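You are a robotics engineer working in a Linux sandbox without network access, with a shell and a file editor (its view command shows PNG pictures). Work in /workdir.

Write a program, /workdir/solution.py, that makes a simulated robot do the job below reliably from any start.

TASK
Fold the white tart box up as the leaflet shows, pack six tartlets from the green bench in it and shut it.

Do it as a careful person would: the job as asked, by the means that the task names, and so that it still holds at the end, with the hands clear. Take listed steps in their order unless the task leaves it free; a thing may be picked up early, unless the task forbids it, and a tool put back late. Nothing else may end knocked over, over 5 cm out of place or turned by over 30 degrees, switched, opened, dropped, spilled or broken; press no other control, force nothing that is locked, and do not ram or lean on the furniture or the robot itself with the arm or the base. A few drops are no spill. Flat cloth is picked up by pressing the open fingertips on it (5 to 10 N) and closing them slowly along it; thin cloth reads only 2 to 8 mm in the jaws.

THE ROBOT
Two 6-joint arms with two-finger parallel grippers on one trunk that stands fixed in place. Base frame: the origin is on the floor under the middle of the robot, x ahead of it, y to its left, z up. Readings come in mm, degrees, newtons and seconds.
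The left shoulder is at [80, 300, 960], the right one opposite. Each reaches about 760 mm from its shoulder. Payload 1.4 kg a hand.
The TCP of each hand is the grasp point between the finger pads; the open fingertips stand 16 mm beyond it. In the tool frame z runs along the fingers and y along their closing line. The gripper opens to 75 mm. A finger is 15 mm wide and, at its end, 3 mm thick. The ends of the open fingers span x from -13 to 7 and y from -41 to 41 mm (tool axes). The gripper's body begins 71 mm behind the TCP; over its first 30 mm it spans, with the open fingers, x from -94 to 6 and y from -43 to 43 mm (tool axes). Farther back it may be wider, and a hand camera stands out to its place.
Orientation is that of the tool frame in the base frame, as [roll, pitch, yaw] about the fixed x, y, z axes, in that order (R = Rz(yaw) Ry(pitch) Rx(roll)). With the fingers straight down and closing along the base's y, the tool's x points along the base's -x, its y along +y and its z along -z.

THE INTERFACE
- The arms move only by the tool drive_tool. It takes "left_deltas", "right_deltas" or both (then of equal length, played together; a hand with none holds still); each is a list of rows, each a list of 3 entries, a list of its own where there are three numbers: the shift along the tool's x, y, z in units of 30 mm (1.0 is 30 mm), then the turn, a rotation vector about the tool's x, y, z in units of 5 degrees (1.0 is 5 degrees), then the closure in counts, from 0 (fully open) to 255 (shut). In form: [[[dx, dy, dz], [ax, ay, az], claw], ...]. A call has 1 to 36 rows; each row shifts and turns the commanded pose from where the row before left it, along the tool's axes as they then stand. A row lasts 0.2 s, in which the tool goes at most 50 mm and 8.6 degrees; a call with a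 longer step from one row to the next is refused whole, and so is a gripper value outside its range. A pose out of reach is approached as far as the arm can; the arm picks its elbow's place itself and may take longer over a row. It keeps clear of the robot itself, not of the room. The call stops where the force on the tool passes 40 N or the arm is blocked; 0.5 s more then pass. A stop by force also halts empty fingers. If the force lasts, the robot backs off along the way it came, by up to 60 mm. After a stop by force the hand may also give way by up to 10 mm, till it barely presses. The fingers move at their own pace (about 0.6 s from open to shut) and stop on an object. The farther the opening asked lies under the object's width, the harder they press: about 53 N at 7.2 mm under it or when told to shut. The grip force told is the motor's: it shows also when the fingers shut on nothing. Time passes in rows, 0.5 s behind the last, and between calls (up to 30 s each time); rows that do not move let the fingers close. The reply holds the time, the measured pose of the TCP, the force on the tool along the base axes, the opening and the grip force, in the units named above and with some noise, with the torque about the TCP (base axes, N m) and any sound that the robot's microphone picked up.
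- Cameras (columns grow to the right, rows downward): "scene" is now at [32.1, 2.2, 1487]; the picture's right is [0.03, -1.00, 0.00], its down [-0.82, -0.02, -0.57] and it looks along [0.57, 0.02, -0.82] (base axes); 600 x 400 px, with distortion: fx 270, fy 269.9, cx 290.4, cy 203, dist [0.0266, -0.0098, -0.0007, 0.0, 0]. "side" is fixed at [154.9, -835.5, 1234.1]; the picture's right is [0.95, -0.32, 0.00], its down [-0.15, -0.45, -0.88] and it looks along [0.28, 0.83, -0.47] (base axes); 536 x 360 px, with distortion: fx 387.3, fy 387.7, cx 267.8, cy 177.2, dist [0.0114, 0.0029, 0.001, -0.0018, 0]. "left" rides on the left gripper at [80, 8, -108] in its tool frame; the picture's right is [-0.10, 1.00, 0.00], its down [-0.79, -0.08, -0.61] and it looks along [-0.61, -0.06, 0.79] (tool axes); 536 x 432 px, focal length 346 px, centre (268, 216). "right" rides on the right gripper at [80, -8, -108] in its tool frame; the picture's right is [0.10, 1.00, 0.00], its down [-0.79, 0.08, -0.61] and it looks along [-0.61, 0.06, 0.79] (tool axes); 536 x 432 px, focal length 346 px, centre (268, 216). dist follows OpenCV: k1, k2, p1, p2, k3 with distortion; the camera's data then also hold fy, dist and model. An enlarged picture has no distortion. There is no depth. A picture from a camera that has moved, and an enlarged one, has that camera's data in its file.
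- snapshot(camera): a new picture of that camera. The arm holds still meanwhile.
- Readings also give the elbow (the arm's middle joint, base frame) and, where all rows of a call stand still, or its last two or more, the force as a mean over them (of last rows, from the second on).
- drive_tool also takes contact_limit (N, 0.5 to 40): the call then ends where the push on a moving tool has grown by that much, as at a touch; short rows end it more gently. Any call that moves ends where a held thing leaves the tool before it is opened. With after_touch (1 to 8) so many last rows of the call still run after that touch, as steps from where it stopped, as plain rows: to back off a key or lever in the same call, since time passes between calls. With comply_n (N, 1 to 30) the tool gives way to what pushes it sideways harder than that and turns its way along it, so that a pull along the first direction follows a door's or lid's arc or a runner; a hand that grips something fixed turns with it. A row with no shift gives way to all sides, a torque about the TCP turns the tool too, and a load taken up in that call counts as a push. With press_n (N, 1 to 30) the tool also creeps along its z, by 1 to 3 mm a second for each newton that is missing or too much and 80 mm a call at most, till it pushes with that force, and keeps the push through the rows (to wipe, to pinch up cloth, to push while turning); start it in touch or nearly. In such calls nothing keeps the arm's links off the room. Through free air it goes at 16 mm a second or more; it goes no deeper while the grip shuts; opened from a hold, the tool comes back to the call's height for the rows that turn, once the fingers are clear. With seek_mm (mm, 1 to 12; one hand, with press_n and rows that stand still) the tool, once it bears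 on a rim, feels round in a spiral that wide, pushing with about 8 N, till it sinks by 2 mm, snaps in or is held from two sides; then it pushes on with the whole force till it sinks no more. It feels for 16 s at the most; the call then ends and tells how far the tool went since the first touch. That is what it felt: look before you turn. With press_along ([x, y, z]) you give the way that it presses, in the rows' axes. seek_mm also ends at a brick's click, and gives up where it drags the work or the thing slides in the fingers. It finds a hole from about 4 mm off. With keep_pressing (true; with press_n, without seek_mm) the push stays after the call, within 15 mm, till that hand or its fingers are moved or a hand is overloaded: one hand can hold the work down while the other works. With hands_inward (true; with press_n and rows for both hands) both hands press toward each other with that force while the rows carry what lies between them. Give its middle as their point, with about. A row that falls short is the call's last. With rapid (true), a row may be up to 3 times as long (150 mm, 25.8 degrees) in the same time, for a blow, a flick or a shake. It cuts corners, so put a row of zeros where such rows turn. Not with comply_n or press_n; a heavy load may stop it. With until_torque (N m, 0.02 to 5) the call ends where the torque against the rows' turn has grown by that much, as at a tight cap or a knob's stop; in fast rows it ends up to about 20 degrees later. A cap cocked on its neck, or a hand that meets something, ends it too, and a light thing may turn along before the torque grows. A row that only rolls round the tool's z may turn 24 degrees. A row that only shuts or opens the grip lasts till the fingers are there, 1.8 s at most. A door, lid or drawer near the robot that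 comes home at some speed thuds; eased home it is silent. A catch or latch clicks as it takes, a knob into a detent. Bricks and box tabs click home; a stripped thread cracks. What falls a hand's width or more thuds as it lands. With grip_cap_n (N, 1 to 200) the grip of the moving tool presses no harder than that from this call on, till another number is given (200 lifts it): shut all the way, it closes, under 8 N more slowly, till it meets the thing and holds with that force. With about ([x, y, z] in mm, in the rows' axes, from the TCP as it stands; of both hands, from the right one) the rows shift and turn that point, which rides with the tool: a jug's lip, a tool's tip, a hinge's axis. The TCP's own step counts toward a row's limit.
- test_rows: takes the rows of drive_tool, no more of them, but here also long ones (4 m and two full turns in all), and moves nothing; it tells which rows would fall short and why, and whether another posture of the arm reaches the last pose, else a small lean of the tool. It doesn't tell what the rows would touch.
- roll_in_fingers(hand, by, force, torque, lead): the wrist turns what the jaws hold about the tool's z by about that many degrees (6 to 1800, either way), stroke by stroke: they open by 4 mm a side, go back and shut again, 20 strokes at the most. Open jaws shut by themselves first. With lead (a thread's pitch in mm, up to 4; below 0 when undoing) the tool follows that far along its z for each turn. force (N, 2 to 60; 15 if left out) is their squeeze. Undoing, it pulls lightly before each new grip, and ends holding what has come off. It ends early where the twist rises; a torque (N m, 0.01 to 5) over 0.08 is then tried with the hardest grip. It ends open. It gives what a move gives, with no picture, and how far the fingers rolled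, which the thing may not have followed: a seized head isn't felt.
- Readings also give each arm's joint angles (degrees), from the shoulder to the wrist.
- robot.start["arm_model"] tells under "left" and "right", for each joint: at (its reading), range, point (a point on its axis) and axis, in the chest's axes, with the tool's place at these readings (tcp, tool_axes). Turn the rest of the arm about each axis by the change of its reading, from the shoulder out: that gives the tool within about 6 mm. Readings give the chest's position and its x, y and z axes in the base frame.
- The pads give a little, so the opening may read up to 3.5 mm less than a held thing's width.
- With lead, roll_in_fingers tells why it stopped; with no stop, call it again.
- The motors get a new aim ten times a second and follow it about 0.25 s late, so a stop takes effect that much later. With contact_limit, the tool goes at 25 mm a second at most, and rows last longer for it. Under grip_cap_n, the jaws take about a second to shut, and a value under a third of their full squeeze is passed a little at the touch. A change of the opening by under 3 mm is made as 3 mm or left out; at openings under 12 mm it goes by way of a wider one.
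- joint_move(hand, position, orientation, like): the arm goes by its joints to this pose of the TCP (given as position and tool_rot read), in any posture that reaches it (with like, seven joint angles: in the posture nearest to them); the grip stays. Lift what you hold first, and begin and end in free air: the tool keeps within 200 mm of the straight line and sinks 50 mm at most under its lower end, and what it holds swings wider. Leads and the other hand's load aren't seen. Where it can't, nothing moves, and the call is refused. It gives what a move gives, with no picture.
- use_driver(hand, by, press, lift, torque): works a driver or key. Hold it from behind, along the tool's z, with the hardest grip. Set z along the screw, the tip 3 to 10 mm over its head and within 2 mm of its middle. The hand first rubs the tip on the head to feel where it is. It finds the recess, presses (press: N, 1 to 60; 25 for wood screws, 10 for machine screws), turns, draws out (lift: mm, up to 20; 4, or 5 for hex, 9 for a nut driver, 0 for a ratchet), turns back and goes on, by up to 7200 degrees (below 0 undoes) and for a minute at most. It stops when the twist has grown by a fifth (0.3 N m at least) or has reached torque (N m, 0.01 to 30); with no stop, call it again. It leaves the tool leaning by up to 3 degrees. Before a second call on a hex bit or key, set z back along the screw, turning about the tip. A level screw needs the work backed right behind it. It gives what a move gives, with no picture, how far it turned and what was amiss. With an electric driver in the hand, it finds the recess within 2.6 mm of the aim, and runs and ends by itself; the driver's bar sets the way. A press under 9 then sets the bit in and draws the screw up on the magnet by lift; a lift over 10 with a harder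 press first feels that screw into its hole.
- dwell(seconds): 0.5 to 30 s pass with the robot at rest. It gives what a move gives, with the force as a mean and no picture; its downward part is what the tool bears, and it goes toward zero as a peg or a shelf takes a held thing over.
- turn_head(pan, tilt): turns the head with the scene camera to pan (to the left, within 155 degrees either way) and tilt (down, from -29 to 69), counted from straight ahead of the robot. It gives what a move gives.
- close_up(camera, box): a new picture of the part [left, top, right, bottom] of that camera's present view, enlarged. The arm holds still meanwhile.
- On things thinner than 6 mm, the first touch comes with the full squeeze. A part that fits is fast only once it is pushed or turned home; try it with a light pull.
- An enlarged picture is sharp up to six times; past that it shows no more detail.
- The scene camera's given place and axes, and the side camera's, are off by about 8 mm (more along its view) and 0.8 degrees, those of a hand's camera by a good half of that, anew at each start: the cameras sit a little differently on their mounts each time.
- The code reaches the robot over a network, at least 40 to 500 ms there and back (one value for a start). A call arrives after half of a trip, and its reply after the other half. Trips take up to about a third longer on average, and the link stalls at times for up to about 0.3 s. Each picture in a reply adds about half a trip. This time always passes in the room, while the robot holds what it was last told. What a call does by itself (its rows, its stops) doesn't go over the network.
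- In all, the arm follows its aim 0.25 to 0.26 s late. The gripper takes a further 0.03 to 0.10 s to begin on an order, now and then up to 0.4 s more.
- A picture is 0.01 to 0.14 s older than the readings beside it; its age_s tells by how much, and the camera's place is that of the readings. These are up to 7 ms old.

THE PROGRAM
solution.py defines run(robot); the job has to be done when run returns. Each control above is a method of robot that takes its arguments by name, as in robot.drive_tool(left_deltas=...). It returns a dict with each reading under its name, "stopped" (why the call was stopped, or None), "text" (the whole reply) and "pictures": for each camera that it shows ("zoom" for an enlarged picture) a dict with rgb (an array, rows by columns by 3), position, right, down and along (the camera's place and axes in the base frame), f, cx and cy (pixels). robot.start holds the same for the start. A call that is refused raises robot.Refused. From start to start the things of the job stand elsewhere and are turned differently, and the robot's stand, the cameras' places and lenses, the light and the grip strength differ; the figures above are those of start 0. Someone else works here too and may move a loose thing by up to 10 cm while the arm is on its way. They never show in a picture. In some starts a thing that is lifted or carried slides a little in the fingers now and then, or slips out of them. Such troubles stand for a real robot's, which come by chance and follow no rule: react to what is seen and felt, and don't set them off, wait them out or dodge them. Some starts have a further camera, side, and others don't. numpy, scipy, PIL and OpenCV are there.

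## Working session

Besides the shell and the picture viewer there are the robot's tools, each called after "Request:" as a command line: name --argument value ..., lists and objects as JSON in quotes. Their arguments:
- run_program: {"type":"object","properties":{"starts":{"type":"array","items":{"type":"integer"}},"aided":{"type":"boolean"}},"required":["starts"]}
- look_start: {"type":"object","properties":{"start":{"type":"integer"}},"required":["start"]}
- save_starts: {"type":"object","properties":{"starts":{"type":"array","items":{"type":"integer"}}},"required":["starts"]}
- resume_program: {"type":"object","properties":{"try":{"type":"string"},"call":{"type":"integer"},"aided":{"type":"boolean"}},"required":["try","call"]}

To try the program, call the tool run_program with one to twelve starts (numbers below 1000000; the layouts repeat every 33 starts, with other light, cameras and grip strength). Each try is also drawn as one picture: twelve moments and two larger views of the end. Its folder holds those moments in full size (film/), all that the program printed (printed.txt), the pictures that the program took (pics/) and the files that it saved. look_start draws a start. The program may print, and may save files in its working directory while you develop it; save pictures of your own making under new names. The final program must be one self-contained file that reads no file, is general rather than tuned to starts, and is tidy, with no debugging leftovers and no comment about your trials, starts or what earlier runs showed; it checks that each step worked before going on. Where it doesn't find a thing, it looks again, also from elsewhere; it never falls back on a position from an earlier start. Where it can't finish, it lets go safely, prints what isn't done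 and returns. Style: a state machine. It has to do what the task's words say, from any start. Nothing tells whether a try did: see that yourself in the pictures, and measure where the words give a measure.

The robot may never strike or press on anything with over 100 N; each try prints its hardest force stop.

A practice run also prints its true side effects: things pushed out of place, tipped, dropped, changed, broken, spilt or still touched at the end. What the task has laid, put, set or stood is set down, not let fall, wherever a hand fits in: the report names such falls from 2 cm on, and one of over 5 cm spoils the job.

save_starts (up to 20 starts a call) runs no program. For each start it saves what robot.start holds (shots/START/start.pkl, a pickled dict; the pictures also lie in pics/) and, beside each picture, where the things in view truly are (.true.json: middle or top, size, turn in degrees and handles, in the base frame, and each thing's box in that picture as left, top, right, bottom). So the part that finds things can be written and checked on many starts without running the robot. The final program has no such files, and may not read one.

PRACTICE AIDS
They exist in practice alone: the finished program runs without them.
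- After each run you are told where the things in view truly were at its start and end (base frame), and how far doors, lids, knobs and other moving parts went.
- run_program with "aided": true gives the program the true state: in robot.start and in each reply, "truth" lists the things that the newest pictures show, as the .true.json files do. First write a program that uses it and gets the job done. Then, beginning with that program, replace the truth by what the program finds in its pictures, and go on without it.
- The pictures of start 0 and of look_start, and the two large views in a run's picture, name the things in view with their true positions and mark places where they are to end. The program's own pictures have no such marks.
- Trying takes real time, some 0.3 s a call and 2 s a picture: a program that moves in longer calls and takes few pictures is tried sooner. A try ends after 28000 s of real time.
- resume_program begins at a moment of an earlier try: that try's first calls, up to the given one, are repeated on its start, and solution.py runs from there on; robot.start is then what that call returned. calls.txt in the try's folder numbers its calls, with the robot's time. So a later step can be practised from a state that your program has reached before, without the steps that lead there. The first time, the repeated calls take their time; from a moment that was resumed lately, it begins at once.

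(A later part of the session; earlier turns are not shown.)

```bash
cd /workdir; cat src/f_hands.py src/j_job.py src/i_shut.py
```

```text
# ------------------------------------------------------------------ taking hold of the card


def along_panel(angle, depth, along=0., lean=0., flip=1):
    """In a crease's frame: the fingers lie along a panel that stands at this angle, their tips at depth from the crease."""
    return spin([0, -1, 0], angle) @ pose([depth, along, 0], turn(UP, lean) @ frame([-1, 0, 0], [0, flip, 0])) @ shift(z=-TIP)


def astride(tilt, inner, width, along, lean, flip):
    """In a crease's frame: one fingertip stands on the card at x = inner, and the hand is tipped inward about it."""
    return shift(inner, along, CARD / 2) @ spin([0, -1, 0], tilt) @ shift(width / 2) @ along_panel(90, 0, 0, lean, flip)


def jaws_at_edge(crease, span, slope, skew, overlap, choice):
    """Pose and opening of jaws at this slope that reach over the edge of a panel which still lies askew between them."""
    gap = overlap * np.tan(np.radians(skew))
    across = shift(z=gap / 2 - span * sin(skew))
    return crease @ spin([0, -1, 0], slope) @ across @ along_panel(0, span * cos(skew) - overlap, *choice), gap


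def leading_tip(inward, height, tilt, width, along, lean, flip):
    """In a crease's frame: the inner fingertip is at this place, and the fingers point inward by tilt."""
    return shift(-inward, along, height) @ spin([0, -1, 0], 90 - tilt) @ shift(z=-width / 2) @ along_panel(0, 0, 0, lean, flip)


class Hands(Sight):
    """Pressing on the box, pinching it and carrying it."""

    def standing(self, *spared):
        """Balls on the tartlets and on the card that stands off the bench, but for these panels."""
        card = self.box.points(spared)
        card = card[card[:, 2] > BENCH + 12]
        return np.vstack([np.c_[card, np.zeros(len(card))], tartlet_balls(self.tartlets)])

    def approach(self, arm, far, near, width, confirm=True):
        """Brings a hand by way of far to near, just short of the box."""
        self.reach(arm, far, width)
        if confirm:
            self.confirm()
        self.move(arm, near)
        self.settle(arm)

    def withdraw(self, arm, step):
        """Shifts the hand by as much of this step as the arm allows."""
        for part in 1, .8, .6, .4, .2:
            T = shift(*np.multiply(step, part)) @ arm.aim
            if joint_room(arm.solve(T)) > 1 and arm.room(T, arm.width) > min(arm.room(arm.aim, arm.width), 1) - .4:
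                return self.move(arm, T, push=(0, 0, 0), rest=0)

    def let_go(self, arm, width, step):
        self.move(arm, arm.aim, width=width, push=(0, 0, 0), rest=3, grip_cap_n=200, yielding=True)
        arm.way_down = None
        self.withdraw(arm, step)

    def check_pinch(self, arm, what, thickest=8):
        self.show(arm, 'pinch')
        if not 1 < arm.opening < thickest:
            raise Setback(f'the jaws did not close on the {what}')

    def plan_press(self, arm, spots, rival):
        """A pose of the shut hand with its fingertips on one of these spots, as upright as may be."""
        things = self.standing()

        def place(choice):
            spot, tilt, swing, roll = choice
            way = heading(bearing(spot - arm_base(arm.hand)) + swing) * sin(tilt) - UP * cos(tilt)
            return fingertips(spot, heading(roll), way)

        def score(choice):
            T = place(choice)
            room = min(arm.leeway([T, shift(z=45) @ T], 0, rival, things), (apply(T, hand_hull(0))[:, 2].min() - BENCH - 18) / 2)
            return min(room, 10) - .12 * choice[1] if room > 3 else None

        return place(best([(spot, tilt, swing, roll) for spot in spots for tilt in (0, 15, 25, 35, 45)
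                           for swing in (range(-90, 91, 30) if tilt else (0,)) for roll in range(0, 360, 30)], score, 'holding the box'))

    def press(self, arm, T, force, confirm=True):
        """Sets the shut fingertips down at T and pushes down."""
        self.approach(arm, shift(z=40) @ T, shift(z=9) @ T, 0, confirm)
        T = shift(z=-3) @ T
        self.move(arm, [T, (T, None, -force * UP)], step=5, rest=0)
        self.show(arm, 'press')

    def release(self, arm):
        self.move(arm, arm.aim, push=(0, 0, 0), rest=0)
        self.withdraw(arm, 45 * UP)

    def plan_grip(self, arms, walls, places):
        """An arm, and a pose in which it pinches one of these walls and can hold the box at places: (place, rival's balls)."""
        def place(choice):
            _, wall, *grip = choice
            return self.box.crease(wall) @ shift(-3 * (wall == 'front wall')) @ along_panel(self.box.angles[wall], 30, *grip)

        def score(choice):
            arm, T = choice[0], place(choice)
            room = arm.leeway([T, shift(z=50) @ T], 24, self.other(arm), tartlet_balls(self.tartlets))
            for P, rival in places:
                room = min(room, arm.room(P @ invert(self.box.place) @ T, 3, rival)) if room > 3 else room
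            return min(room, 12) - .03 * abs(choice[3]) - .01 * abs(choice[2]) if room > 3 else None

        choice = best([(arm, wall, along, lean, flip) for arm in arms for wall in walls for along in (-35, -18, 0, 18, 35)
                       for lean in (-50, -40, -30, -20, 20, 30, 40, 50) for flip in (1, -1)], score, 'holding the box')
        return choice[0], place(choice)

    def grip(self, arm, T):
        """Comes down on an upright wall and pinches it."""
        self.approach(arm, shift(z=50) @ T, shift(z=35) @ T, 24)
        self.move(arm, T, step=7)
        self.move(arm, T, width=0, rest=4)
        self.check_pinch(arm, 'wall', 13)

    def carry(self, arm, target, lift=3):
        """Takes the box that the arm holds to target, just over the bench."""
        start, grip = self.box.place, invert(self.box.place) @ arm.aim
        self.expect(self.box.moved(target))
        self.move(arm, [shift(z=lift) @ blend(start, target, t) @ grip for t in np.linspace(0, 1, 10)] + [target @ grip], step=15, twist=4)
        arm.way_down = levelled(target) @ grip

    def will_do(self, place, plan):
        """Whether the box has room at place, and plan finds poses for the hands there."""
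        box, self.box = self.box, self.box.moved(place)
        try:
            x, y, _ = self.box.points().T
            return x.min() > DECK[0] + 6 and (np.interp(y, PLAN_Y, self.left.fence) - x).min() > 5 and plan() is not None
        except Setback:
            return False
        finally:
            self.box = box

    def ready(self, plan, places, walls, tolerance=22, lift=3):
        """Whether the box lies about at one of these places, so that plan works. If not, it is carried by one of these walls
        to a place that will do. Places where the step has gone wrong before come last."""
        def awkward(place):
            return any(alike(place, other, 9) for other in self.awkward)

        here = self.box.place
        nearby = [here] * any(alike(here, place, tolerance) for place in places)
        for place in sorted(nearby + [place for place in places if not alike(here, place, 9)], key=awkward):
            if not self.will_do(place, plan):
                continue
            if place is here:
                return True
            try:
                arm, T = self.plan_grip((self.left, self.right), walls, [(blend(here, place, t), None) for t in (.5, 1)])
            except Setback:
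                continue
            log('bring', place[:2, 3], bearing(place[:, 0]))
            self.grip(arm, T)
            self.carry(arm, place, lift)
            self.let_go(arm, 24, 50 * UP)
            return False
        raise Setback('there is no place for the box where the hands can work on it')

# ------------------------------------------------------------------ the job as a state machine

State = namedtuple('State', 'goal reached action tries')


class Job(Shutting):
    """In each state the robot looks, and acts till it sees the state's goal reached; then it goes on to the next state."""

    def __init__(self, robot):
        super().__init__(robot)
        self.state, self.tries, self.surveyed, self.informed = 0, 0, False, False
        self.packed_at = np.eye(4)

    def states(self):
        def folding(name, least, action, tries):
            return State(f'folding the {name}', lambda: self.box.angles[name] >= least, action, tries)

        def slack_wings():
            return [name for name in WINGS if self.box.angles[name] < 88]

        return [
            State('finding the box and the tartlets', lambda: self.surveyed, self.survey, 5),
            State('making room for the box', lambda: not any(map(self.in_the_way, self.tartlets)), self.make_room, 12),
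            *[folding(name, 73, partial(self.raise_side, name), 12) for name in SIDES],
            *[folding(name, 68, partial(self.fold_front_ear, name), 10) for name in ('far front ear', 'near front ear')],
            folding('inner wall', 13, self.start_inner_wall, 10),
            State('locking the front wall', self.locked, self.roll_front, 10),
            *[folding(name, 78, partial(self.fold_back_ear, name), 10) for name in ('far back ear', 'near back ear')],
            folding('back wall', 30, self.raise_back, 8),
            State('folding the wings', lambda: not slack_wings(), lambda: self.fold_wings(slack_wings()), 8),
            folding('flap', 45, self.fold_flap, 8),
            State('packing the six tartlets', lambda: sum(map(self.seated, self.tartlets)) == 6, self.pack, 30),
            State('shutting the box', lambda: self.box.angles['back wall'] + self.box.angles['lid'] > 175, self.shut, 8),
        ]

    def survey(self):
        self.aim_head()
        self.find_blank()
        self.calibrate()
        if len(self.tartlets) != 6:
            raise Setback('six tartlets are not to be seen')
        self.surveyed = True

    def observe(self):
        for arm in self.right, self.left:
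            self.park(arm)
        if self.surveyed:
            self.look()
            self.find_tartlets()
            if self.locked():
                self.box = self.box.bent(LOCKED)
        self.informed = True

    def recover(self):
        """Sets down what the hands hold, lets go and backs off."""
        for arm in self.right, self.left:
            if arm.way_down is not None and arm.opening > 1:
                with suppress(Setback, self.robot.Refused):
                    self.move(arm, arm.way_down, push=(0, 0, 0), step=12, twist=4)
            if arm.pose[2, 3] < BENCH + 150:
                with suppress(Setback, self.robot.Refused):
                    arm.goal = arm.joints.copy()
                    self.let_go(arm, np.clip(arm.opening + 12, 60, OPEN) * (arm.opening > 1), -50 * arm.aim[:3, 2])
            arm.way_down = None

    def work(self):
        states = self.states()
        while self.state < len(states):
            state = states[self.state]
            if self.informed and state.reached():
                self.state, self.tries, self.awkward = self.state + 1, 0, []
                self.mark(state.goal)
            elif self.tries == state.tries:
                print('Not done:', '; '.join(state.goal for state in states[self.state:]))
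                return
            else:
                self.tries += 1
                try:
                    if not self.informed:
                        self.observe()
                    if not state.reached():
                        self.informed = False
                        state.action()
                        self.observe()
                except (Setback, self.robot.Refused) as trouble:
                    print(f'Setback in {state.goal}: {trouble}')
                    self.trouble(trouble)
                    self.awkward += [self.box.place] if self.surveyed else []
                    self.recover()
        print('The box is folded, packed and shut.')

# ------------------------------------------------------------------ shutting

SHUT = {'back wall': 89, 'lid': 91, 'flap': 88}
TILTED = {'back wall': 90, 'lid': 60}
AJAR = {'back wall': 50, 'lid': 38, 'flap': 56}
# Ways of a hand's inner fingertip: inward of a wall's crease, height, tilt, opening.
PUSH_OVER = [(-205, 130, 45, 56), (-150, 80, 45, 56), (-80, 90, 45, 56)] + [
    (45 * sin(a) - 4.4 * cos(a), 49.6 + 45 * cos(a) + 4.4 * sin(a), 45, 56) for a in (0, 15, 30, 45, 58, 70, 70)]
BACKING = [(-45, 70, 60, 0), (-20, 41, 60, 0), (-4, 39, 60, 0)]
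TUCK = [(45, 101, 45, 34), (43, 92, 45, 34), (42, 85, 45, 34), (37, 80, 45, 31), (33, 76, 45, 28)]
PRESS_HOME = [(30, 74, 25, 42), (30, 58, 25, 42), (30, 51, 25, 42)]


class Shutting(Packing):
    """The right hand pushes the lid over. The left one, astride the lid's end, steers the flap in behind the front wall."""

    def tips(self, wall, points, choice):
        return [(self.box.crease(wall) @ leading_tip(*point, *choice), point[3]) for point in points]

    def plan_tips(self, arm, wall, points, rival=None):
        """Where along a wall, with which lean and which way round a hand best goes through these points."""
        def score(choice):
            room = arm.leeway(self.tips(wall, points, choice), None, rival)
            return min(room, 10) - .1 * abs(choice[1]) - .05 * abs(choice[0]) if room > 3 else None

        return best([(along, lean, flip) for along in (0, -30, 30) for lean in (0, -12, 12, -24, 24, -36, 36) for flip in (1, -1)],
                    score, 'shutting the lid')

    def on_flap(self, box, angle):
        """The point of the left hand's way at which its outer fingertip holds the flap at this angle."""
        x, _, z = apply(invert(box.crease('front wall')) @ box.crease('flap') @ spin([0, -1, 0], angle), [30, 0, -CARD / 2])
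        return 35 * cos(45) - x, 35 * sin(45) + z, 45, 35

    def plan_shut(self):
        """The right hand's way over the lid, the left one's way to back the front wall, and its choice for the flap."""
        pushing = self.tips('back wall', PUSH_OVER, self.plan_tips(self.right, 'back wall', PUSH_OVER))
        backing = self.tips('front wall', BACKING, self.plan_tips(self.left, 'front wall', BACKING, self.right.sweep(pushing, None)))
        points = [self.on_flap(self.box.bent(TILTED), angle) for angle in (10, 45, 106)] + TUCK + PRESS_HOME
        return pushing, backing, self.plan_tips(self.left, 'front wall', points, self.right.sweep(pushing[-1:], None))

    def push_lid_over(self, pushing, backing):
        """Leaves the lid about 30 degrees open under one right fingertip, with the other one behind the back wall."""
        left, right, onward = self.left, self.right, -self.box.crease('back wall')[:3, 0]
        self.approach(left, backing[0][0], backing[1][0], 0)
        self.move(left, backing[2], step=6)
        self.reach(right, *pushing[0])
        self.expect(self.box.bent(AJAR), 'back wall', 'lid')
        self.move(right, pushing[1:3], step=15)
        self.move(right, pushing[3], step=15, push=2 * onward)
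        self.move(left, left.aim, push=-2 * onward)
        self.track(right, pushing[4:], 7, step=8)
        self.move(right, right.aim, push=right.push - onward * (right.push @ onward - .5))
        self.move(left, backing[0], push=(0, 0, 0), rest=0)
        self.show(right, 'over')
        self.box, self.before = self.box.bent(TILTED), None

    def tuck_flap(self, choice):
        """With the lid at the right slope, folds the flap under, lowers the lid till the flap is behind the wall, and presses it home."""
        left, right = self.left, self.right
        for attempt in range(4):
            self.expect(self.box, 'back wall', 'lid', 'flap')
            self.look()
            slope = 180 - self.box.angles['back wall'] - self.box.angles['lid']
            if 25 < slope < 35:
                break
            if attempt == 3:
                raise Setback('the lid does not stand as it should')
            self.move(right, shift(z=np.clip((30 - slope) / 1.5, -8, 8)) @ right.aim, step=3)
        self.mark('lid')
        arc = self.tips('front wall', [self.on_flap(self.box, angle) for angle in np.linspace(self.box.angles['flap'] - 16, 106, 8)], choice)
        self.approach(left, arc[0][0] @ shift(z=-25), arc[0][0], arc[0][1], confirm=False)
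        self.track(left, arc[1:], 7, step=6)
        self.show(left, 'under')
        self.expect(self.box.bent({'flap': 98}), 'back wall', 'lid', 'flap')
        self.look()
        for item in self.tips('front wall', [self.on_flap(self.box, 106)] + TUCK, choice):
            self.track(left, [item], 8, step=6)
            self.show(left, 'tuck')
        if left.pose[2, 3] - left.aim[2, 3] > 7:
            raise Setback('the flap did not go in behind the front wall')
        *way, (near, _), (home, _) = self.tips('front wall', PRESS_HOME, choice)
        self.move(left, way + [near], step=8, push=(0, 0, 0))
        for depth in range(2, 26, 2):
            if left.pose[2, 3] < home[2, 3] + 1:
                break
            self.move(left, shift(z=-depth) @ near)
        self.show(left, 'pressed')
        self.move(right, right.aim @ shift(z=-50), push=(0, 0, 0))
        self.release(left)

    def shut(self):
        if not self.ready(self.plan_shut, self.packing_places(), SIDES, tolerance=70, lift=0):
            return
        pushing, backing, choice = self.plan_shut()
        log('shut', choice)
        self.push_lid_over(pushing, backing)
        try:
            self.tuck_flap(choice)
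        finally:
            self.box, self.before = self.box.bent(AJAR), None
            self.expect(self.box.bent(SHUT), 'back wall', 'lid', 'flap')

    def pack(self):
        """Packs where the box can also be shut."""
        def plan():
            return self.plan_packing(), self.plan_shut()

        if any(map(self.in_tray, self.tartlets)) and alike(self.box.place, self.packed_at, 30):
            self.pack_next()
        elif self.ready(plan, self.packing_places(), SIDES, lift=0):
            self.packed_at = self.box.place
            self.pack_next()
```

```bash
cd /workdir; cat src/g_fold.py
```

```text
# ------------------------------------------------------------------ folding

SIDES = ('near side', 'far side')
WINGS = ('far wing', 'near wing')
LOCKED = {'front wall': 90, 'wall top': 83, 'inner wall': 97, 'near side': 89.5, 'far side': 89.5, 'near front ear': 90, 'far front ear': 90}
# Places for the box: farther from the robot than the bench asks for, y, and turn.
WORK_PLACES = [(0, -215, 180), (0, -215, 191), (0, -200, 172), (0, -235, 198), (0, -250, 174), (0, -175, 170), (-15, -250, 198), (15, -215, 191)]
PACKING_PLACES = [(0, -140, 176), (0, -140, 190), (0, -150, 165), (25, -140, 176), (-25, -140, 176), (0, -110, 182), (0, -175, 176)]
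INNER_WALL = ((-25, 0, 25), 52, 13)
# The way of the leading fingertip that rolls the front wall over: inward of the crease, height, tilt, opening.
RAISE = [(-135, 40, 52, 0), (-124, 9, 52, 0), (-71, 9, 52, 0), (-65, 24, 52, 0), (-54, 42, 53, 10), (-39, 56, 54, 22), (-23, 64, 55, 30),
         (-6, 68, 55, 34), (12, 67, 52, 38)]
ROLL = [(24, 62, 44, 46), (33, 50, 28, 47), (35, 40, 12, 46), (32, 30, 0, 42)]
SQUEEZE = [(28, 31, 0, 32), (22, 31, 0, 25), (16, 30, 0, 18), (10, 30, 0, 10)]


class Folding(Hands):
    """The leaflet's steps. Card springs back, so each crease is taken well past where it is to stand, and held there."""

    def work_places(self):
        x = min(max(self.edge + 68, 365), np.interp(-215, PLAN_Y, self.left.fence) - 165)
        return [lying(x + more, y, yaw) for more, y, yaw in WORK_PLACES]

    def packing_places(self):
        return [lying(max(self.edge + 90, 400) + more, y, yaw) for more, y, yaw in PACKING_PLACES]

    def plan_prise(self, name, spots, span, inset):
        """Where the jaws stand astride a panel, how far they can tip, the panel's extent and their opening."""
        arm, crease, angle = self.right, self.box.crease(name), self.box.angles[name]
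        extent = span * cos(angle) + CARD / 2 * sin(angle)
        width = min(extent + inset + 10, OPEN)
        level = -np.degrees(CARD / width) - .9
        other, things = self.other(arm), self.standing(*hanging_on(name))

        def most_tilt(choice):
            T = crease @ astride(level, -inset, width, *choice)
            room = arm.leeway([T, T @ shift(z=-55), shift(x=-14) @ T], width, other, things)
            if room <= 3:
                return None
            tilt = next((k for k in range(5, 60, 5) if arm.room(crease @ astride(k, -inset, extent, *choice), extent, other, things) <= 3), 60)
            return tilt - 5, min(room, 10)

        def score(choice):
            found = most_tilt(choice)
            return found and sum(found) - .2 * abs(choice[1]) - .02 * abs(choice[0])

        choice = best([(a, lean, flip) for a in spots for lean in (0, -15, 15) for flip in (1, -1)], score, 'lifting the ' + name)
        return choice, level, most_tilt(choice)[0], extent, width

    def prise(self, name, lifts, spots, span, inset):
        """Lifts a panel that lies on the bench: the jaws take it from its crease to its edge, and the hand tips inward."""
        arm, crease, angle = self.right, self.box.crease(name), self.box.angles[name]
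        choice, level, tilt, extent, width = self.plan_prise(name, spots, span, inset)
        forces = (21, 14) if angle < 15 else (13, 10)
        log('prise', name, angle, choice, tilt)
        T, height = crease @ astride(level, -inset, width, *choice), span * sin(angle)
        self.approach(arm, T @ shift(z=-height - 40), T @ shift(z=-height - 12), width)
        self.expect(self.box.bent({lifts: max(angle + 5, 20)}), lifts)
        T = shift(z=-3) @ T
        self.move(arm, T @ shift(z=-8), rest=0)
        self.move(arm, [T, (T, None, -forces[0] * UP)], step=5)
        self.move(arm, T, width=0, rest=5, grip_cap_n=15)
        held = arm.opening
        self.show(arm, 'held')
        if held > extent - 11:
            inner = -inset + (width - held) / 2
            self.move(arm, [(shift(z=-3) @ crease @ astride(k, inner, held, *choice), 0, -np.interp(k, [20, 45], forces) * UP)
                            for k in np.r_[np.arange(level + 4, tilt, 4), tilt]], rest=0, twist=9, grip_cap_n=15, yielding=True)
        self.show(arm, 'tilted')
        self.move(arm, [(shift(z=6) @ arm.aim, None, (0, 0, 0)), (shift(z=10) @ arm.aim, min(arm.opening + 16, OPEN))],
                  width=min(arm.opening + 4, OPEN), grip_cap_n=200, yielding=True)
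        self.move(arm, T @ shift(z=-55), twist=8, rest=0)

    def plan_pinch(self, name, place):
        """How to close the jaws on a side that stands a little open, and how far it can be folded with the box at place."""
        arm, crease, angle, span = self.right, self.box.crease(name), self.box.angles[name], WIDTHS[name]
        moved, other, plans = self.box.moved(place).crease(name), self.other(arm), []
        for ahead in 0, 12, 24, 34, 44, 52, 58:
            start = angle + ahead
            if angle < 15 or start > max(95, angle):
                continue
            lowest = max(5 * cos(ahead) / sin(angle), (4 + (span * sin(ahead) + 11) * cos(start)) / sin(start))
            for choice in [(a, lean, flip) for a in (0, -40, 40) for lean in (0, -15, 15, -30, 30) for flip in (1, -1)]:
                overlap = min(span * cos(ahead) - lowest - .12 * abs(choice[1]), 26)
                if overlap < 13:
                    continue
                closing = [jaws_at_edge(crease, span, start, skew, overlap, choice) for skew in np.linspace(ahead, 0, 8)]
                entry = closing[0][0]
                room = arm.leeway([entry, entry @ shift(z=-45), closing[-1]], closing[0][1] + 19, other)
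                if room <= 3:
                    continue
                top = next((a for a in range(80, 155, 5) if arm.room(moved @ along_panel(a, span - overlap, *choice), 3, other) <= 3), 155) - 5
                if top >= 120:
                    value = top + min(room, 10) + .5 * min(overlap, 20) - .2 * ahead - .15 * abs(choice[1]) - .03 * abs(choice[0])
                    plans.append((value, (start, top, closing, (span - overlap, *choice))))
        return max(plans, key=lambda plan: plan[0])[1] if plans else None

    def raise_side(self, name):
        """Prises a side up till the jaws can pinch it; pinched, it takes the box to its work place and is folded."""
        arm, place = self.right, self.work_places()[0]
        plan = self.plan_pinch(name, place)
        if plan is None:
            return self.prise(name, name, (0, -40, 40), WIDTHS[name], 6)
        start, top, closing, grip = plan
        log('fold', name, start, top, np.round(grip))
        here, there, upright = self.box.crease(name), self.box.moved(place).crease(name), max(start, 80)

        def arc(crease, first, last, count):
            return [crease @ along_panel(a, *grip) for a in np.linspace(first, last, count)]

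        poses, widths = zip(*closing)
        self.approach(arm, poses[0] @ shift(z=-45), poses[0] @ shift(z=-30), widths[0] + 19)
        self.expect(self.box.bent({name: sprung(upright)}), name)
        self.move(arm, poses[0], step=6)
        self.move(arm, [(poses[0], widths[0] + 8)] + list(zip(poses[:1] + poses, widths + (0,))), rest=3, yielding=True)
        self.check_pinch(arm, name)
        self.expect(self.box.moved(place).bent({name: sprung(top) + 3}), *hanging_on(name))
        self.move(arm, arc(here, start, upright, 6) + arc(there, upright, upright, 1), step=14, twist=5)
        self.move(arm, arc(there, upright, top, 10), twist=8)
        self.take(self.robot.dwell(seconds=12))
        self.show(arm, 'top')
        self.move(arm, arc(there, top, 83, 9), twist=8)
        self.let_go(arm, 30, -50 * arm.aim[:3, 2])

    def ear_pose(self, name, angle, side_angle, flip, lean):
        crease = self.box.bent({PANELS[name][0]: side_angle}).crease(name)
        upward = np.sign(crease[2, 1])
        return crease @ along_panel(angle, 41, upward * 29, (90 + lean) * upward, flip)

    def plan_ear(self, name, target, sides):
        """How to pinch an ear from above and turn it to target, and the poses that this takes."""
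        arm, angle = self.right, self.box.angles[name]

        def poses(choice):
            ahead, *grip = choice
            return [self.ear_pose(name, a, *grip) @ shift(z=z)
                    for a, z in [(a, 0) for a in np.linspace(angle + ahead, target, 9)] + [(85, -40), (angle + ahead, -50)]]

        def score(choice):
            room = arm.leeway(poses(choice), 20)
            return min(room, 10) - .1 * choice[0] - .2 * abs(choice[1] - 86) - .15 * abs(choice[3]) if room > 2.5 else None

        choice = best([(ahead, side, flip, lean) for ahead in (0, 12, 24) for side in sides for flip in (1, -1) for lean in (0, -12, 12)],
                      score, 'folding the ' + name)
        return choice, poses(choice)

    def fold_ear(self, name, choice, target, seconds):
        """Turns an ear about its upright crease, while the other hand holds the box."""
        arm, angle, side = self.right, self.box.angles[name], PANELS[name][0]
        ahead, *grip = choice
        log(name, angle, choice)
        T = self.ear_pose(name, angle + ahead, *grip)
        entry = pose(self.ear_pose(name, angle + ahead / 3, (self.box.angles[side] + grip[0]) / 2, *grip[1:])[:3, 3], T[:3, :3])
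        width = 26 + abs(self.box.angles[side] - grip[0]) * .6 + ahead * .7
        self.approach(arm, entry @ shift(z=-50), entry @ shift(z=-30), width, confirm=False)
        self.move(arm, entry, step=6)
        self.move(arm, (T, 0), step=3, rest=3, yielding=True)
        self.check_pinch(arm, name)
        rest = sprung(target) + seconds / 4
        self.expect(self.box.bent({name: rest}), name, side)
        self.move(arm, [self.ear_pose(name, a, *grip) for a in np.linspace(angle + ahead, target, 21)], twist=8)
        self.take(self.robot.dwell(seconds=seconds))
        self.show(arm, 'top')
        self.move(arm, [self.ear_pose(name, a, *grip) for a in np.linspace(target, rest, 10)], twist=8)
        self.let_go(arm, 26, -45 * arm.aim[:3, 2])

    def fold_front_ear(self, name):
        def plan():
            spots = [(x, -152, CARD) for x in ((35, 0, -30) if name == 'far front ear' else (-60, -30, 0))]
            choice, poses = self.plan_ear(name, 150, (78, 86))
            return choice, self.plan_press(self.left, apply(self.box.place, spots), self.right.sweep(poses, 20))

        if self.ready(plan, self.work_places(), SIDES):
            choice, T = plan()
            self.press(self.left, T, 10)
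            self.look()
            self.fold_ear(name, choice, 150, 5)
            self.release(self.left)

    def fold_back_ear(self, name):
        def plan():
            walls = [wall for wall in (*SIDES, 'front wall') if wall != PANELS[name][0]]
            choice, poses = self.plan_ear(name, 155, (90,))
            return choice, self.plan_grip([self.left], walls, [(self.box.place, self.right.sweep(poses, 10))])

        if self.ready(plan, self.work_places(), SIDES):
            choice, grip = plan()
            self.grip(*grip)
            self.look()
            self.fold_ear(name, choice, 155, 15)
            self.let_go(self.left, 24, 50 * UP)

    def start_inner_wall(self):
        if self.ready(lambda: (self.plan_prise('wall top', *INNER_WALL), self.plan_roll()), self.work_places(), SIDES):
            self.prise('wall top', 'inner wall', *INNER_WALL)

    def plan_upright(self, name, rival):
        """How the jaws stand astride a side with one fingertip on the floor: their pose when open, then their pose and opening
        when they have set the side upright, and how far back they are clear of it."""
        arm, crease, span = self.right, self.box.crease(name), WIDTHS[name]
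        things = self.standing(*hanging_on(name))
        inset, tilt = min(50, OPEN - 10 - span * cos(self.box.angles[name])), 8
        width = CARD / 2 + inset * cos(tilt) + span * cos(95 - tilt)

        def place(choice, opening):
            return shift(z=-2) @ crease @ astride(tilt, -inset, opening, *choice)

        def score(choice):
            room = min(arm.room(place(choice, OPEN), OPEN, rival, things), arm.room(place(choice, OPEN) @ shift(z=-75), OPEN))
            return min(room, 12) - .05 * abs(choice[1]) - .1 * abs(choice[0]) if room > 3 else None

        choice = best([(a, lean, flip) for a in (0, -20, -40) for lean in (0, -15, 15, -28, 28, -40, 40) for flip in (1, -1)],
                      score, 'holding the ' + name)
        return place(choice, OPEN), (place(choice, width), width), span / cos(choice[1])

    def rolling(self, points, lean):
        return [(self.box.crease('front wall') @ leading_tip(*point, 47, lean, 1), point[3]) for point in points]

    def plan_roll(self):
        """The left hand's lean for the roll, and the right hand's hold on the far side."""
        def score(lean):
            room = self.left.leeway(self.rolling(RAISE + ROLL + SQUEEZE, lean), None, None, tartlet_balls(self.tartlets))
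            return min(room, 10) - .2 * abs(lean - 21) if room > 3.5 else None

        lean = best([15, 18, 21, 24, 27, 30], score, 'the front wall')
        self.plan_lock(self.left.sweep(self.rolling(SQUEEZE[-1:], lean), None), 4)
        return lean, self.plan_upright('far side', self.left.sweep(self.rolling(RAISE + ROLL, lean), None))

    def roll_front(self):
        """The left hand shovels the front wall up, rolls the inner wall over the ears and squeezes the two together."""
        if not self.ready(self.plan_roll, self.work_places(), SIDES):
            return
        left, right, path = self.left, self.right, self.rolling
        lean, (T, upright, clear) = self.plan_roll()
        log('roll', lean)
        self.approach(right, T @ shift(z=-clear - 25), T @ shift(z=-clear - 10), OPEN)
        self.move(right, [T @ shift(z=-12), T, (T, None, -14 * UP)], step=8, rest=0)
        self.show(right, 'hold')
        self.look()
        axes = self.box.crease('front wall')[:3, :3]
        raising = [(*item, axes @ unit([-point[1], 0, -point[0]]) * 1.5) for item, point in zip(path(RAISE, lean), RAISE)]
        self.approach(left, raising[0][0], raising[0][0], 0, confirm=False)
        self.expect(self.box.bent({'front wall': 48, 'wall top': 25, 'inner wall': 62}), *hanging_on('front wall'))
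        self.move(left, path(RAISE[1:3], lean), step=9)
        self.move(left, raising[3:-1], step=9, twist=4, yielding=True)
        self.show(left, 'up')
        self.move(right, upright, step=2)
        self.move(left, raising[-1:], step=9, twist=4, yielding=True)
        for item, point in zip(path(ROLL, lean), ROLL):
            for _ in range(4):
                self.track(left, [item], 16, step=9, twist=4, yielding=True)
                if left.pose[2, 3] - left.aim[2, 3] < 6 or point[2] > 20:
                    break
            self.show(left, 'roll')
        self.move(left, left.aim, push=-4 * UP, yielding=True)
        self.move(right, right.aim, width=upright[1] + 7, yielding=True)
        for item in path(SQUEEZE, lean):
            self.move(left, [item], step=9, rest=2, yielding=True)
        self.move(left, left.aim, width=0, push=(0, 0, 0), rest=4, yielding=True)
        self.check_pinch(left, 'rolled wall', 14)
        self.let_go(right, OPEN, -70 * right.aim[:3, 2])
        self.mark('squeezed')
        self.lock_front()

    def plan_lock(self, rival, least):
        """Where the right fingertips press on the wall's top. Under load the command lies well beside the hand and needs room, too."""
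        arm, crease = self.right, self.box.crease('front wall')

        def place(choice):
            along, roll, lean = choice
            return fingertips(apply(crease, [-1, along, 56]), crease[:3, :3] @ heading(roll), crease[:3, :3] @ [0, sin(lean), -cos(lean)])

        def score(choice):
            room, q = arm.leeway([place(choice), shift(z=40) @ place(choice)], 0, rival), arm.solve(place(choice))
            loaded = gap_between(arm.cover(q + arm.give(q) @ (-30 * UP), 0), rival) / 3 + 2
            return min(room, loaded, 8) - .02 * abs(choice[0]) - 3 * abs(sin(choice[1])) - .2 * choice[2] if room > least else None

        return place(best([(a, roll, lean) for a in (-55, -70, -85) for roll in range(0, 360, 30) for lean in (0, 8, 16)], score, 'the wall top'))

    def lock_front(self):
        """The right hand presses on the rolled wall's top while the left one works the inner wall till both tabs click home."""
        left, right = self.left, self.right
        T = self.plan_lock(np.vstack([left.cover(q, 12) for q in (left.goal, left.joints)]), 0)
        slack = self.box
        self.expect(self.box.bent(LOCKED))
        self.move(right, right.aim, width=0, rest=2)
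        self.press(right, T, 20, confirm=False)
        for attempt in range(8):
            if self.clicks > 1:
                break
            if attempt == 1:
                self.move(left, shift(z=BENCH + 13 - apply(left.pose, [0, 0, TIP])[2]) @ left.aim, step=6, yielding=True)
            if attempt % 2 == 0:
                self.move(right, right.aim, push=-18 * UP, rest=0)
            self.move(left, left.aim, width=0, rest=5, grip_cap_n=200 if attempt % 2 else 5, yielding=True)
            self.move(right, right.aim, push=-28 * UP, rest=2)
            self.show(right, 'pressed')
            self.move(left, left.aim, width=12.5, rest=4, grip_cap_n=200, yielding=True)
            self.show(left, 'eased')
        self.before = slack
        self.release(right)
        self.let_go(left, 26 if self.clicks > 1 else 60, 55 * UP)

    def locked(self):
        return self.clicks > 1 and self.box.angles['front wall'] > 76

    def plan_back(self):
        """The right hand's poses that roll the tray, held by a side, from flat to upright over its back crease."""
        arm, box = self.right, self.box
        hinge = box.crease('back wall')

        def poses(choice, count):
            slide, wall, *grip = choice
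            T = box.crease(wall) @ along_panel(90, 28, 0, *grip)
            return [hinge @ shift(-slide * a / 90, 0, -min(a / 8, 4)) @ spin([0, 1, 0], a) @ invert(hinge) @ T for a in np.linspace(0, 90, count)]

        def score(choice):
            room = arm.leeway(poses(choice, 7), 9, self.other(arm))
            return min(room, 12) - .1 * abs(choice[2]) - .02 * choice[0] if room > 3 else None

        return poses(best([(slide, wall, lean, flip) for slide in (60, 120) for wall in SIDES for lean in (-30, -15, 15, 30) for flip in (1, -1)],
                          score, 'raising the back wall'), 19)

    def raise_back(self):
        """Rolls the tray over its back crease while the lid lies on the bench, and sets it down again."""
        if not self.ready(self.plan_back, self.work_places(), SIDES):
            return
        arm, poses = self.right, self.plan_back()
        self.grip(arm, poses[0])
        self.expect(self.box.bent({'back wall': 39}), 'back wall')
        arm.way_down = arm.aim
        self.move(arm, poses, step=14, twist=5)
        self.take(self.robot.dwell(seconds=20))
        self.show(arm, 'top')
        self.move(arm, poses[::-1], step=14, twist=5)
        self.let_go(arm, 24, 50 * UP)

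    def plan_lid_fold(self, box, name, target, rival=None):
        """How the right hand pinches a wing from its upper end, or the flap from its edge: its pose by the panel's angle."""
        arm, start = self.right, box.angles[name]

        def place(choice, angle, part):
            _, tilt, along, lean, flip = choice
            crease = box.bent({'back wall': box.angles['back wall'] + tilt * part}).crease(name)
            return crease @ along_panel(angle, 22 if name == 'flap' else 29, along, lean, flip)

        def poses(choice):
            path = [place(choice, np.interp(t, [0, 1], [start + choice[0], target]), t) for t in np.linspace(0, 1, 7)]
            return path + [path[0] @ shift(z=-50), place(choice, sprung(target), 0) @ shift(z=-45)]

        def score(choice):
            room = arm.leeway(poses(choice), 20, rival)
            return min(room, 10) - .15 * choice[0] - .06 * abs(choice[1]) - .02 * abs(choice[2]) if room > 3 else None

        if name == 'flap':
            grips = [(tilt, along, lean, flip) for tilt in (0, -15, -30) for along in (0, -40, 40) for lean in (0, -25, 25) for flip in (1, -1)]
        else:
            up = 1 if name == 'near wing' else -1
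            grips = [(tilt, up * 38, up * lean, up) for tilt in (0, 15, 30) for lean in (72, 62, 82)]
        choice = best([(ahead, *grip) for ahead in (0, 15, 30) for grip in grips], score, 'folding the ' + name)
        return choice[0], lambda angle, part: place(choice, angle, part), poses(choice)

    def fold_on_lid(self, name, target, seconds):
        """Folds a wing or the flap, while the left hand holds the tray."""
        arm, start = self.right, self.box.angles[name]
        ahead, place, _ = self.plan_lid_fold(self.box, name, target, self.other(arm))
        entry = pose(place(start + ahead / 3, 0)[:3, 3], place(start + ahead, 0)[:3, :3])
        self.approach(arm, entry @ shift(z=-50), entry @ shift(z=-32), 30 + .7 * ahead, confirm=False)
        self.move(arm, entry, step=6)
        self.move(arm, (place(start + ahead, 0), 0), step=3, rest=3, yielding=True)
        self.check_pinch(arm, name)
        rest = sprung(target) + seconds / 5
        self.expect(self.box.bent({name: rest}), name)
        self.move(arm, [place(np.interp(t, [0, 1], [start + ahead, target]), t) for t in np.linspace(0, 1, 20)], twist=8)
        self.take(self.robot.dwell(seconds=seconds))
        self.show(arm, 'top')
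        self.move(arm, [place(np.interp(t, [0, 1], [rest, target]), t) for t in np.linspace(1, 0, 10)], twist=8)
        self.let_go(arm, 30, -45 * arm.aim[:3, 2])
        self.park(arm)

    def plan_wings(self, names):
        """Where the tray is held tipped for the wings, and the left hand's grip on it."""
        for more, y, yaw in (0, -160, 125), (-20, -160, 125), (0, -160, 115), (20, -160, 125), (-20, -190, 120):
            tipped = lying(max(self.edge + 110, 432) + more, y, yaw) @ shift(y=-80) @ spin([1, 0, 0], 15) @ shift(y=80)
            with suppress(Setback):
                swept = np.vstack([self.right.sweep(self.plan_lid_fold(self.box.moved(tipped), name, 157)[2], 20) for name in names])
                return tipped, self.plan_grip([self.left], ['front wall'], [(tipped, swept), (self.packing_places()[0], None)])
        raise Setback('no pose of the hands will do for the wings')

    def fold_wings(self, names):
        """The left hand turns the tray and tips it forward, which brings the wings within the right hand's reach."""
        if not self.ready(partial(self.plan_wings, names), self.work_places() + self.packing_places(), SIDES):
            return
        tipped, grip = self.plan_wings(names)
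        self.grip(*grip)
        self.carry(self.left, tipped)
        for name in names:
            self.look(lifted=True)
            self.fold_on_lid(name, 157, 30)
        self.look(lifted=True)
        self.carry(self.left, self.packing_places()[0])
        self.let_go(self.left, 24, 50 * UP)

    def fold_flap(self):
        def plan():
            swept = self.right.sweep(self.plan_lid_fold(self.box, 'flap', 110)[2], 20)
            return self.plan_grip([self.left], ['front wall'], [(self.box.place, swept)])

        if self.ready(plan, self.packing_places(), (*SIDES, 'front wall')):
            self.grip(*plan())
            self.look()
            self.fold_on_lid('flap', 110, 1)
            self.let_go(self.left, 24, 50 * UP)
```

```bash
cd /workdir; cat src/h_pack.py; cat dev/tips.py; cat dev/last.sh
```

```text
# ------------------------------------------------------------------ the tartlets

SLOTS = np.array([(x, y, 0.) for x in (-57, 57, 0) for y in (-26, 31)])
TARTLET_GRIP = 1.7
BENCH_WIDTH, TRAY_WIDTH, HOLD_WIDTH = 68., 55., 47.
TRAY_TILTS, BENCH_TILTS = (0, 8, 16, 24), (0, 8, 16, 24, 31, 38, 43, 47, 50)


def round_tartlet(spot, ground, tilt, way):
    """The hand's pose round a tartlet: the fingers lean out by tilt along the heading way, and close level."""
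    z = heading(way) * sin(tilt) - UP * cos(tilt)
    height = 5 + TIP * cos(tilt) + 7 * sin(tilt)
    return pose([*spot, ground + 14] - z * (height - 14) / cos(tilt), frame(z, -heading(way)))


def hand_gap(arm, T, width, things):
    """The gap between things and an arm whose fingers are taken as the tapering plates that they are."""
    x, y, z = apply(invert(T), things[:, :3]).T
    out = np.abs(y) - width / 2
    heel, thickness = np.interp(z, [-56, -45, TIP], [-97, -64, -9]), np.interp(z, [-60, -15, TIP], [26, 7, 3])
    fingers = np.max([z - TIP, -71 - z, x - 7, .72 * (heel - x), -out, out - thickness], 0) - things[:, 3]
    return min(fingers.min(), gap_between(arm.balls(T, width)[FINGER_BALLS:], things))


class Packing(Folding):
    """Moving tartlets: out of the blank's way, and into the tray."""

    def on_floor(self, spot):
        return apply(invert(self.box.place), [*spot, BENCH])[:2]

    def in_tray(self, spot):
        return self.locked() and (np.abs(self.on_floor(spot)) < (100, 76)).all()

    def ground(self, spot):
        return BENCH + CARD * self.in_tray(spot)

    def opening_at(self, spot):
        return TRAY_WIDTH if self.in_tray(spot) else BENCH_WIDTH

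    def slots(self):
        return apply(self.box.place, SLOTS)[:, :2]

    def seated(self, spot):
        return cdist([spot], self.slots()).min() < 14

    def in_the_way(self, spot, margin=0):
        x, y = self.work_places()[0][:2, 3]
        return spot[0] < x + 230 + margin and spot[1] < y + 260 + margin

    def around(self, tartlets):
        """Balls on the box and on these tartlets."""
        rims = [apply(self.box.panel(name), RIM_POINT[RIM_PANEL == index]) for index, name in enumerate(NAMES)]
        card = np.vstack(rims + [self.box.points()])
        card = card[card[:, 2] > BENCH + 8]
        return np.vstack([np.c_[card, np.full(len(card), 2.)], tartlet_balls(tartlets) - [0, 0, 0, 2]])

    def others(self, spot):
        return [other for other in self.tartlets if other is not spot]

    def plan_hold(self, arm, spot, tilt, width, things):
        """The room that the hand has round a tartlet at spot, and its best heading there."""
        other, ground = self.other(arm), self.ground(spot)
        things = things[np.linalg.norm(things[:, :2] - spot, axis=1) < 260]

        def room(way):
            path = [shift(z=z) @ round_tartlet(spot, ground, tilt, way) for z in (0, 25, 65)]
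            least = min(arm.leeway(path, width, other), 8)
            return least if least < 0 or not len(things) else min(least, *(hand_gap(arm, T, width, things) * .7 for T in path))

        outward = bearing(spot - arm_base(arm.hand)[:2])
        return max((room(outward + swing) - abs(swing) / 400, outward + swing) for swing in range(-110, 111, 10))

    def plan_transfer(self, spot, targets, others):
        """The arm, tilt and headings with which a tartlet is best taken past others to one of the targets; None if there are none."""
        things, plans = self.around(others), []
        for arm in self.left, self.right:
            for tilt in TRAY_TILTS if any(map(self.in_tray, [spot, *targets])) else BENCH_TILTS:
                room, way = self.plan_hold(arm, spot, tilt, self.opening_at(spot), things)
                for rank, target in enumerate(targets if room > 1 else []):
                    room_there, way_there = self.plan_hold(arm, target, tilt, HOLD_WIDTH, things)
                    if room_there > 3.5:
                        plans.append((min(room + 2, room_there, 7) - tilt / 30 - rank / 3, (arm, tilt, spot, way, target, way_there)))
        for _, plan in sorted(plans, key=lambda plan: -plan[0])[:12]:
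            with suppress(Setback):
                self.carrying_path(*plan, things)
                return plan
        return None

    def free_spots(self, spot, gap):
        """Places on the bench that are this far from the box and well clear of the other tartlets."""
        grid = np.array([(x, y) for x in np.arange(self.edge + 42, 600, 18) for y in np.arange(-60, 420, 18.)])
        free = (cdist(grid, self.box.points()[:, :2]).min(1) > gap) & (cdist(grid, self.others(spot) + [(0, 0)]).min(1) > 78)
        return [place for place in grid[free] if self.on_bench(place, 36)]

    def carrying_path(self, arm, tilt, spot, way, target, way_there, things):
        """Poses from spot to target, each between them as low as lets the hand and the tartlet pass well over the things."""
        start, goal = round_tartlet(spot, self.ground(spot), tilt, way), round_tartlet(target, self.ground(target) + 1, tilt, way_there)
        other, load = self.other(arm), tartlet_balls([spot], self.ground(spot))
        load[:, :3] = apply(invert(start), load[:, :3])
        line = [blend(start, goal, t) for t in np.linspace(0, 1, int(apart(start, goal)[0] / 14) + 2)]

        def gap(T):
            return min(hand_gap(arm, T, HOLD_WIDTH, things), gap_between(np.c_[apply(T, load[:, :3]), load[:, 3]], things))

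        def lift(T):
            for least in 15, 10:
                for z in range(16, 135, 4):
                    if arm.room(shift(z=z) @ T, HOLD_WIDTH, other) > .8 and gap(shift(z=z) @ T) > least:
                        return z
            raise Setback('there is no clear way for the tartlet')

        path = [shift(z=z) @ T for z, T in zip(maximum_filter1d([lift(T) for T in line], 5), line)]
        if arm.leeway(path, HOLD_WIDTH, other) < .8 or min(map(gap, path)) < 8:
            raise Setback('there is no clear way for the tartlet')
        return [start] + path + [goal]

    def sight_tartlet(self, arm, spot):
        """The foot of the tartlet that should be at spot, as the hand's own camera sees it."""
        (view, _), ground = self.hand_view(arm), self.ground(spot)
        seen = tartlets_in(view, spot[0] + np.arange(-70, 70.), spot[1] + np.arange(-70, 70.), ground)
        nearest = min(seen, key=lambda other: np.linalg.norm(other - spot), default=None)
        if nearest is None or np.linalg.norm(nearest - spot) > 18:
            raise Setback('the tartlet is not where it was')
        return tartlet_fit(view, np.r_[nearest, ground], 1)

    def sight_load(self, arm, foot):
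        """The foot of the tartlet between the jaws, which should be at foot."""
        view, _ = self.hand_view(arm)
        for side in 1, -1:
            finger = [(x, side * (arm.opening / 2 + y), z) for x, y, z in ((7, -2, TIP + 2), (-13, -2, TIP + 2), (7, 8, TIP), (-60, -2, -45), (7, 30, -45))]
            cv2.fillConvexPoly(view.open, cv2.convexHull(view.project(apply(arm.pose, finger)).astype(np.int32)), 0)
        return tartlet_fit(view, foot, 2)

    def lower(self, arm, T):
        """Lets the hand down to T, with a stop just above it to work off the joints' lag."""
        self.move(arm, [shift(z=max(arm.aim[2, 3] - T[2, 3] - 4, 18)) @ T, shift(z=5) @ T], step=7)
        self.settle(arm, 3)
        self.move(arm, T, step=3)

    def transfer(self, arm, tilt, spot, way, target, way_there):
        """Picks a tartlet up with a light grip, carries it low and sets it down."""
        log('transfer', arm.hand, tilt, spot, way, target, way_there)
        things, hover = self.around(self.others(spot)), round_tartlet(spot, self.ground(spot), tilt, way)
        self.reach(arm, shift(z=62 if self.in_tray(spot) else 42) @ hover, self.opening_at(spot))
        self.settle(arm)
        foot = self.sight_tartlet(arm, spot)
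        log(' sight', foot - np.r_[spot, self.ground(spot)])
        start, *path, goal = self.carrying_path(arm, tilt, foot[:2], way, target, way_there, things)
        self.lower(arm, round_tartlet(foot[:2], foot[2], tilt, way))
        self.move(arm, arm.aim, width=0, rest=11, grip_cap_n=TARTLET_GRIP)
        self.show(arm, 'picked')
        if not 36 < arm.opening < 54:
            raise Setback('the jaws did not close on the tartlet')
        load = apply(invert(arm.pose), foot) * [1, 0, 1]
        arm.way_down = path[-1:] + [goal]
        self.move(arm, path, step=16, twist=5)
        self.settle(arm)
        if arm.opening < 36:
            raise Setback('the tartlet slipped out')
        arm.way_down = path[::-1] + [start]
        self.confirm()
        slide = (self.sight_load(arm, apply(arm.pose, load)) - apply(arm.pose, load)) * [1, 1, 0]
        load += arm.pose[:3, :3].T @ slide * np.clip(np.linalg.norm(slide) / 10, .5, 1)
        log(' load', load, slide)
        arm.way_down = shift(*np.r_[target, self.ground(target) + 1] - apply(goal, load)) @ goal
        self.lower(arm, arm.way_down)
        self.show(arm, 'set')
        self.let_go(arm, TRAY_WIDTH, 62 * UP)
        self.show(arm, 'left')

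    def vacancies(self, slots, others):
        """Where a tartlet can go: at each of these slots that is empty, or a little beside it if one of the others stands close."""
        others = others + [(0, 0)]
        empty = [slot for slot in slots if cdist([slot], others).min() > 38]
        steps = [self.box.place[:2, :2] @ (x, y) for x in range(-9, 10, 3) for y in range(-9, 10, 3)]
        places = [max((slot + step for step in steps),
                      key=lambda place: min(cdist([place], others).min(), 56) - np.linalg.norm(place - slot) / 3) for slot in empty]
        return [place for place in places if cdist([place], others).min() > 50]

    def make_room(self):
        """Takes a tartlet from where the box is to be folded to a free part of the bench."""
        for spot in sorted(filter(self.in_the_way, self.tartlets), key=lambda spot: -spot[1]):
            free = [place for place in self.free_spots(spot, 80) if not self.in_the_way(place, 35)]
            free.sort(key=lambda place: np.linalg.norm(place - spot) / 3 + abs(np.linalg.norm(place - arm_base('left')[:2]) - 400))
            if plan := self.plan_transfer(spot, free[:30:5], self.others(spot)):
                return self.transfer(*plan)
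        raise Setback('no hand can take the tartlets out of the way')

    def plan_packing(self):
        """Makes sure that a hand fits at each slot once the slots before it are filled."""
        for count, slot in enumerate(self.slots()):
            things = self.around(self.slots()[:count])
            if not any(self.plan_hold(arm, slot, tilt, HOLD_WIDTH, things)[0] > 4 for arm in (self.right, self.left) for tilt in TRAY_TILTS[::-1]):
                raise Setback('no pose of the hand will do for packing')

    def plan_relay(self, spot, targets, others):
        """A transfer to a place on the bench from where the tartlet can be taken on to one of the targets."""
        free = sorted(self.free_spots(spot, 62), key=lambda place: np.linalg.norm(place - arm_base('right')[:2] - (200, 0)))
        for place in free[:12:3]:
            if (plan := self.plan_transfer(spot, [place], others)) and self.plan_transfer(place, targets, others):
                return plan
        return None

    def pack_next(self):
        """Puts one more tartlet into the tray, at first into its corners; one that is too far off is first brought nearer."""
        loose = sorted((spot for spot in self.tartlets if not self.seated(spot)),
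                       key=lambda spot: (not self.in_tray(spot), np.linalg.norm(spot - arm_base('right')[:2])))
        for slots in self.slots()[:4], self.slots():
            for planner in self.plan_transfer, self.plan_relay:
                for spot in loose:
                    targets = self.vacancies(slots, self.others(spot))
                    if targets and (plan := planner(spot, targets, self.others(spot))):
                        return self.transfer(*plan)
        raise Setback('no hand can bring another tartlet to the box')

import glob,pickle
exec(''.join(open(f).read() for f in sorted(glob.glob('/workdir/src/[a-e]_*.py'))))
np.set_printoptions(precision=1,suppress=True,linewidth=200)
def marks(OUT,width):
    pts,al=[],[]
    for side in 1,-1:
        o=(OUT+[0,width/2,0])*[1,side,1]
        for a,b,n in zip(o,o[1:],(7,4,2,9)):
            for t in (np.arange(n)+.5)/n: pts.append(a+t*(b-a));al.append(side*unit(b-a))
    return np.array(pts),np.array(al)
def rims(view,pts,al):
    uv=view.project(pts);way=view.project(pts+al)-uv;way=np.c_[-way[:,1],way[:,0]]/np.linalg.norm(way,axis=1)[:,None]
    return dict(uv=uv,way=way,darkening=np.ones(len(uv)))
def find(view,pts,al,first=True,move=np.zeros(3)):
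    R=view.camera[:3,:3]
    if first:
        r=rims(view,pts,al);g=np.stack(np.meshgrid(np.arange(-15,15,.6),np.arange(-15,15,.6),np.arange(-12,13,2.)),-1).reshape(-1,3)@R.T
        sc=[]
        for m in np.array_split(g,8):
            fall=np.maximum(-(sample(view.slope,view.project(pts+m[:,None]))*r['way']).sum(2),0);sc.append((fall/(fall+.04)).mean(1))
        sc=np.concatenate(sc);move=g[sc.argmax()]
    steps=np.arange(-2.5,2.6,.25)
    for _ in range(3):
        r=rims(view,pts+move,al);c=view.contrast(r,steps);w=np.maximum(c-.8*c.max(1)[:,None],0);miss=w@steps/(w.sum(1)+1e-6);tr=np.clip(c.max(1)-.3,0,.3)/(1+miss**2)
        J=((view.project(pts+move+np.eye(3)[:,None])-r['uv'])*r['way']).sum(2).T
        move=move+np.linalg.lstsq(J*tr[:,None],miss*tr,rcond=None)[0]
    return move,c.max(1).mean(),r['uv']+r['way']*miss[:,None],r['way'],tr
V=[]
for n in range(20):
    st=pickle.load(open(f'shots/{n}/start.pkl','rb'))
    for hand in SIGN:
        p=st['pictures'][hand];V.append((n,hand,View(p,invert(read_pose(st,hand))@camera_pose(p)),st[hand+'_grip_width']))
def out(x): return np.array([(x[0],0,-10),(x[1],0,16),(x[2],0,16),(x[2],x[3],16),(x[5],x[4],-10)])
x=np.array([-25,-5,5,2.6,7,5.])
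for it in range(4):
    F=[find(v,*marks(out(x),75.)) for n,h,v,w in V]
    def res(y):
        P,_=marks(out(y[:6]),75.);r=[]
        for (n,h,v,w),(m,q,uv,way,tr),e in zip(V,F,y[6:].reshape(-1,6)):
            L=copy(v);L.camera=v.camera@small_move(e);r+=[((L.project(P)-uv)*way).sum(1)*tr*5*(q>.5),e/[4,4,4,.45,.45,.45]]
        return np.concatenate(r)
    y=least_squares(res,np.r_[x,np.concatenate([np.r_[-f[0]@v[2].camera[:3,:3],0,0,0] for f,v in zip(F,V)])]).x;x=y[:6];print(x)
for (n,h,v,w),f in zip(V,F): print(n,h[0],f[0]@v.camera[:3,:3],round(f[1],2),end=' | ')
M=np.array([f[0]@v[2].camera[:3,:3] for f,v in zip(F,V)]);print();print(M[::2].mean(0),M[1::2].mean(0),M.std(0))
#!/bin/sh
# last.sh [run prefix] [grep -v pattern]
cd /workdir; r=${1:-$(ls runs | tail -1 | cut -c1-3)}; for d in runs/${r}*; do echo "== $d"; sed 's/  */ /g; s/\[ /[/g; s/ \]/]/g; s/\.\([] ]\)/\1/g' $d/log.txt | grep -v -E "${2:-^XXX}" | cut -c1-220; done
```

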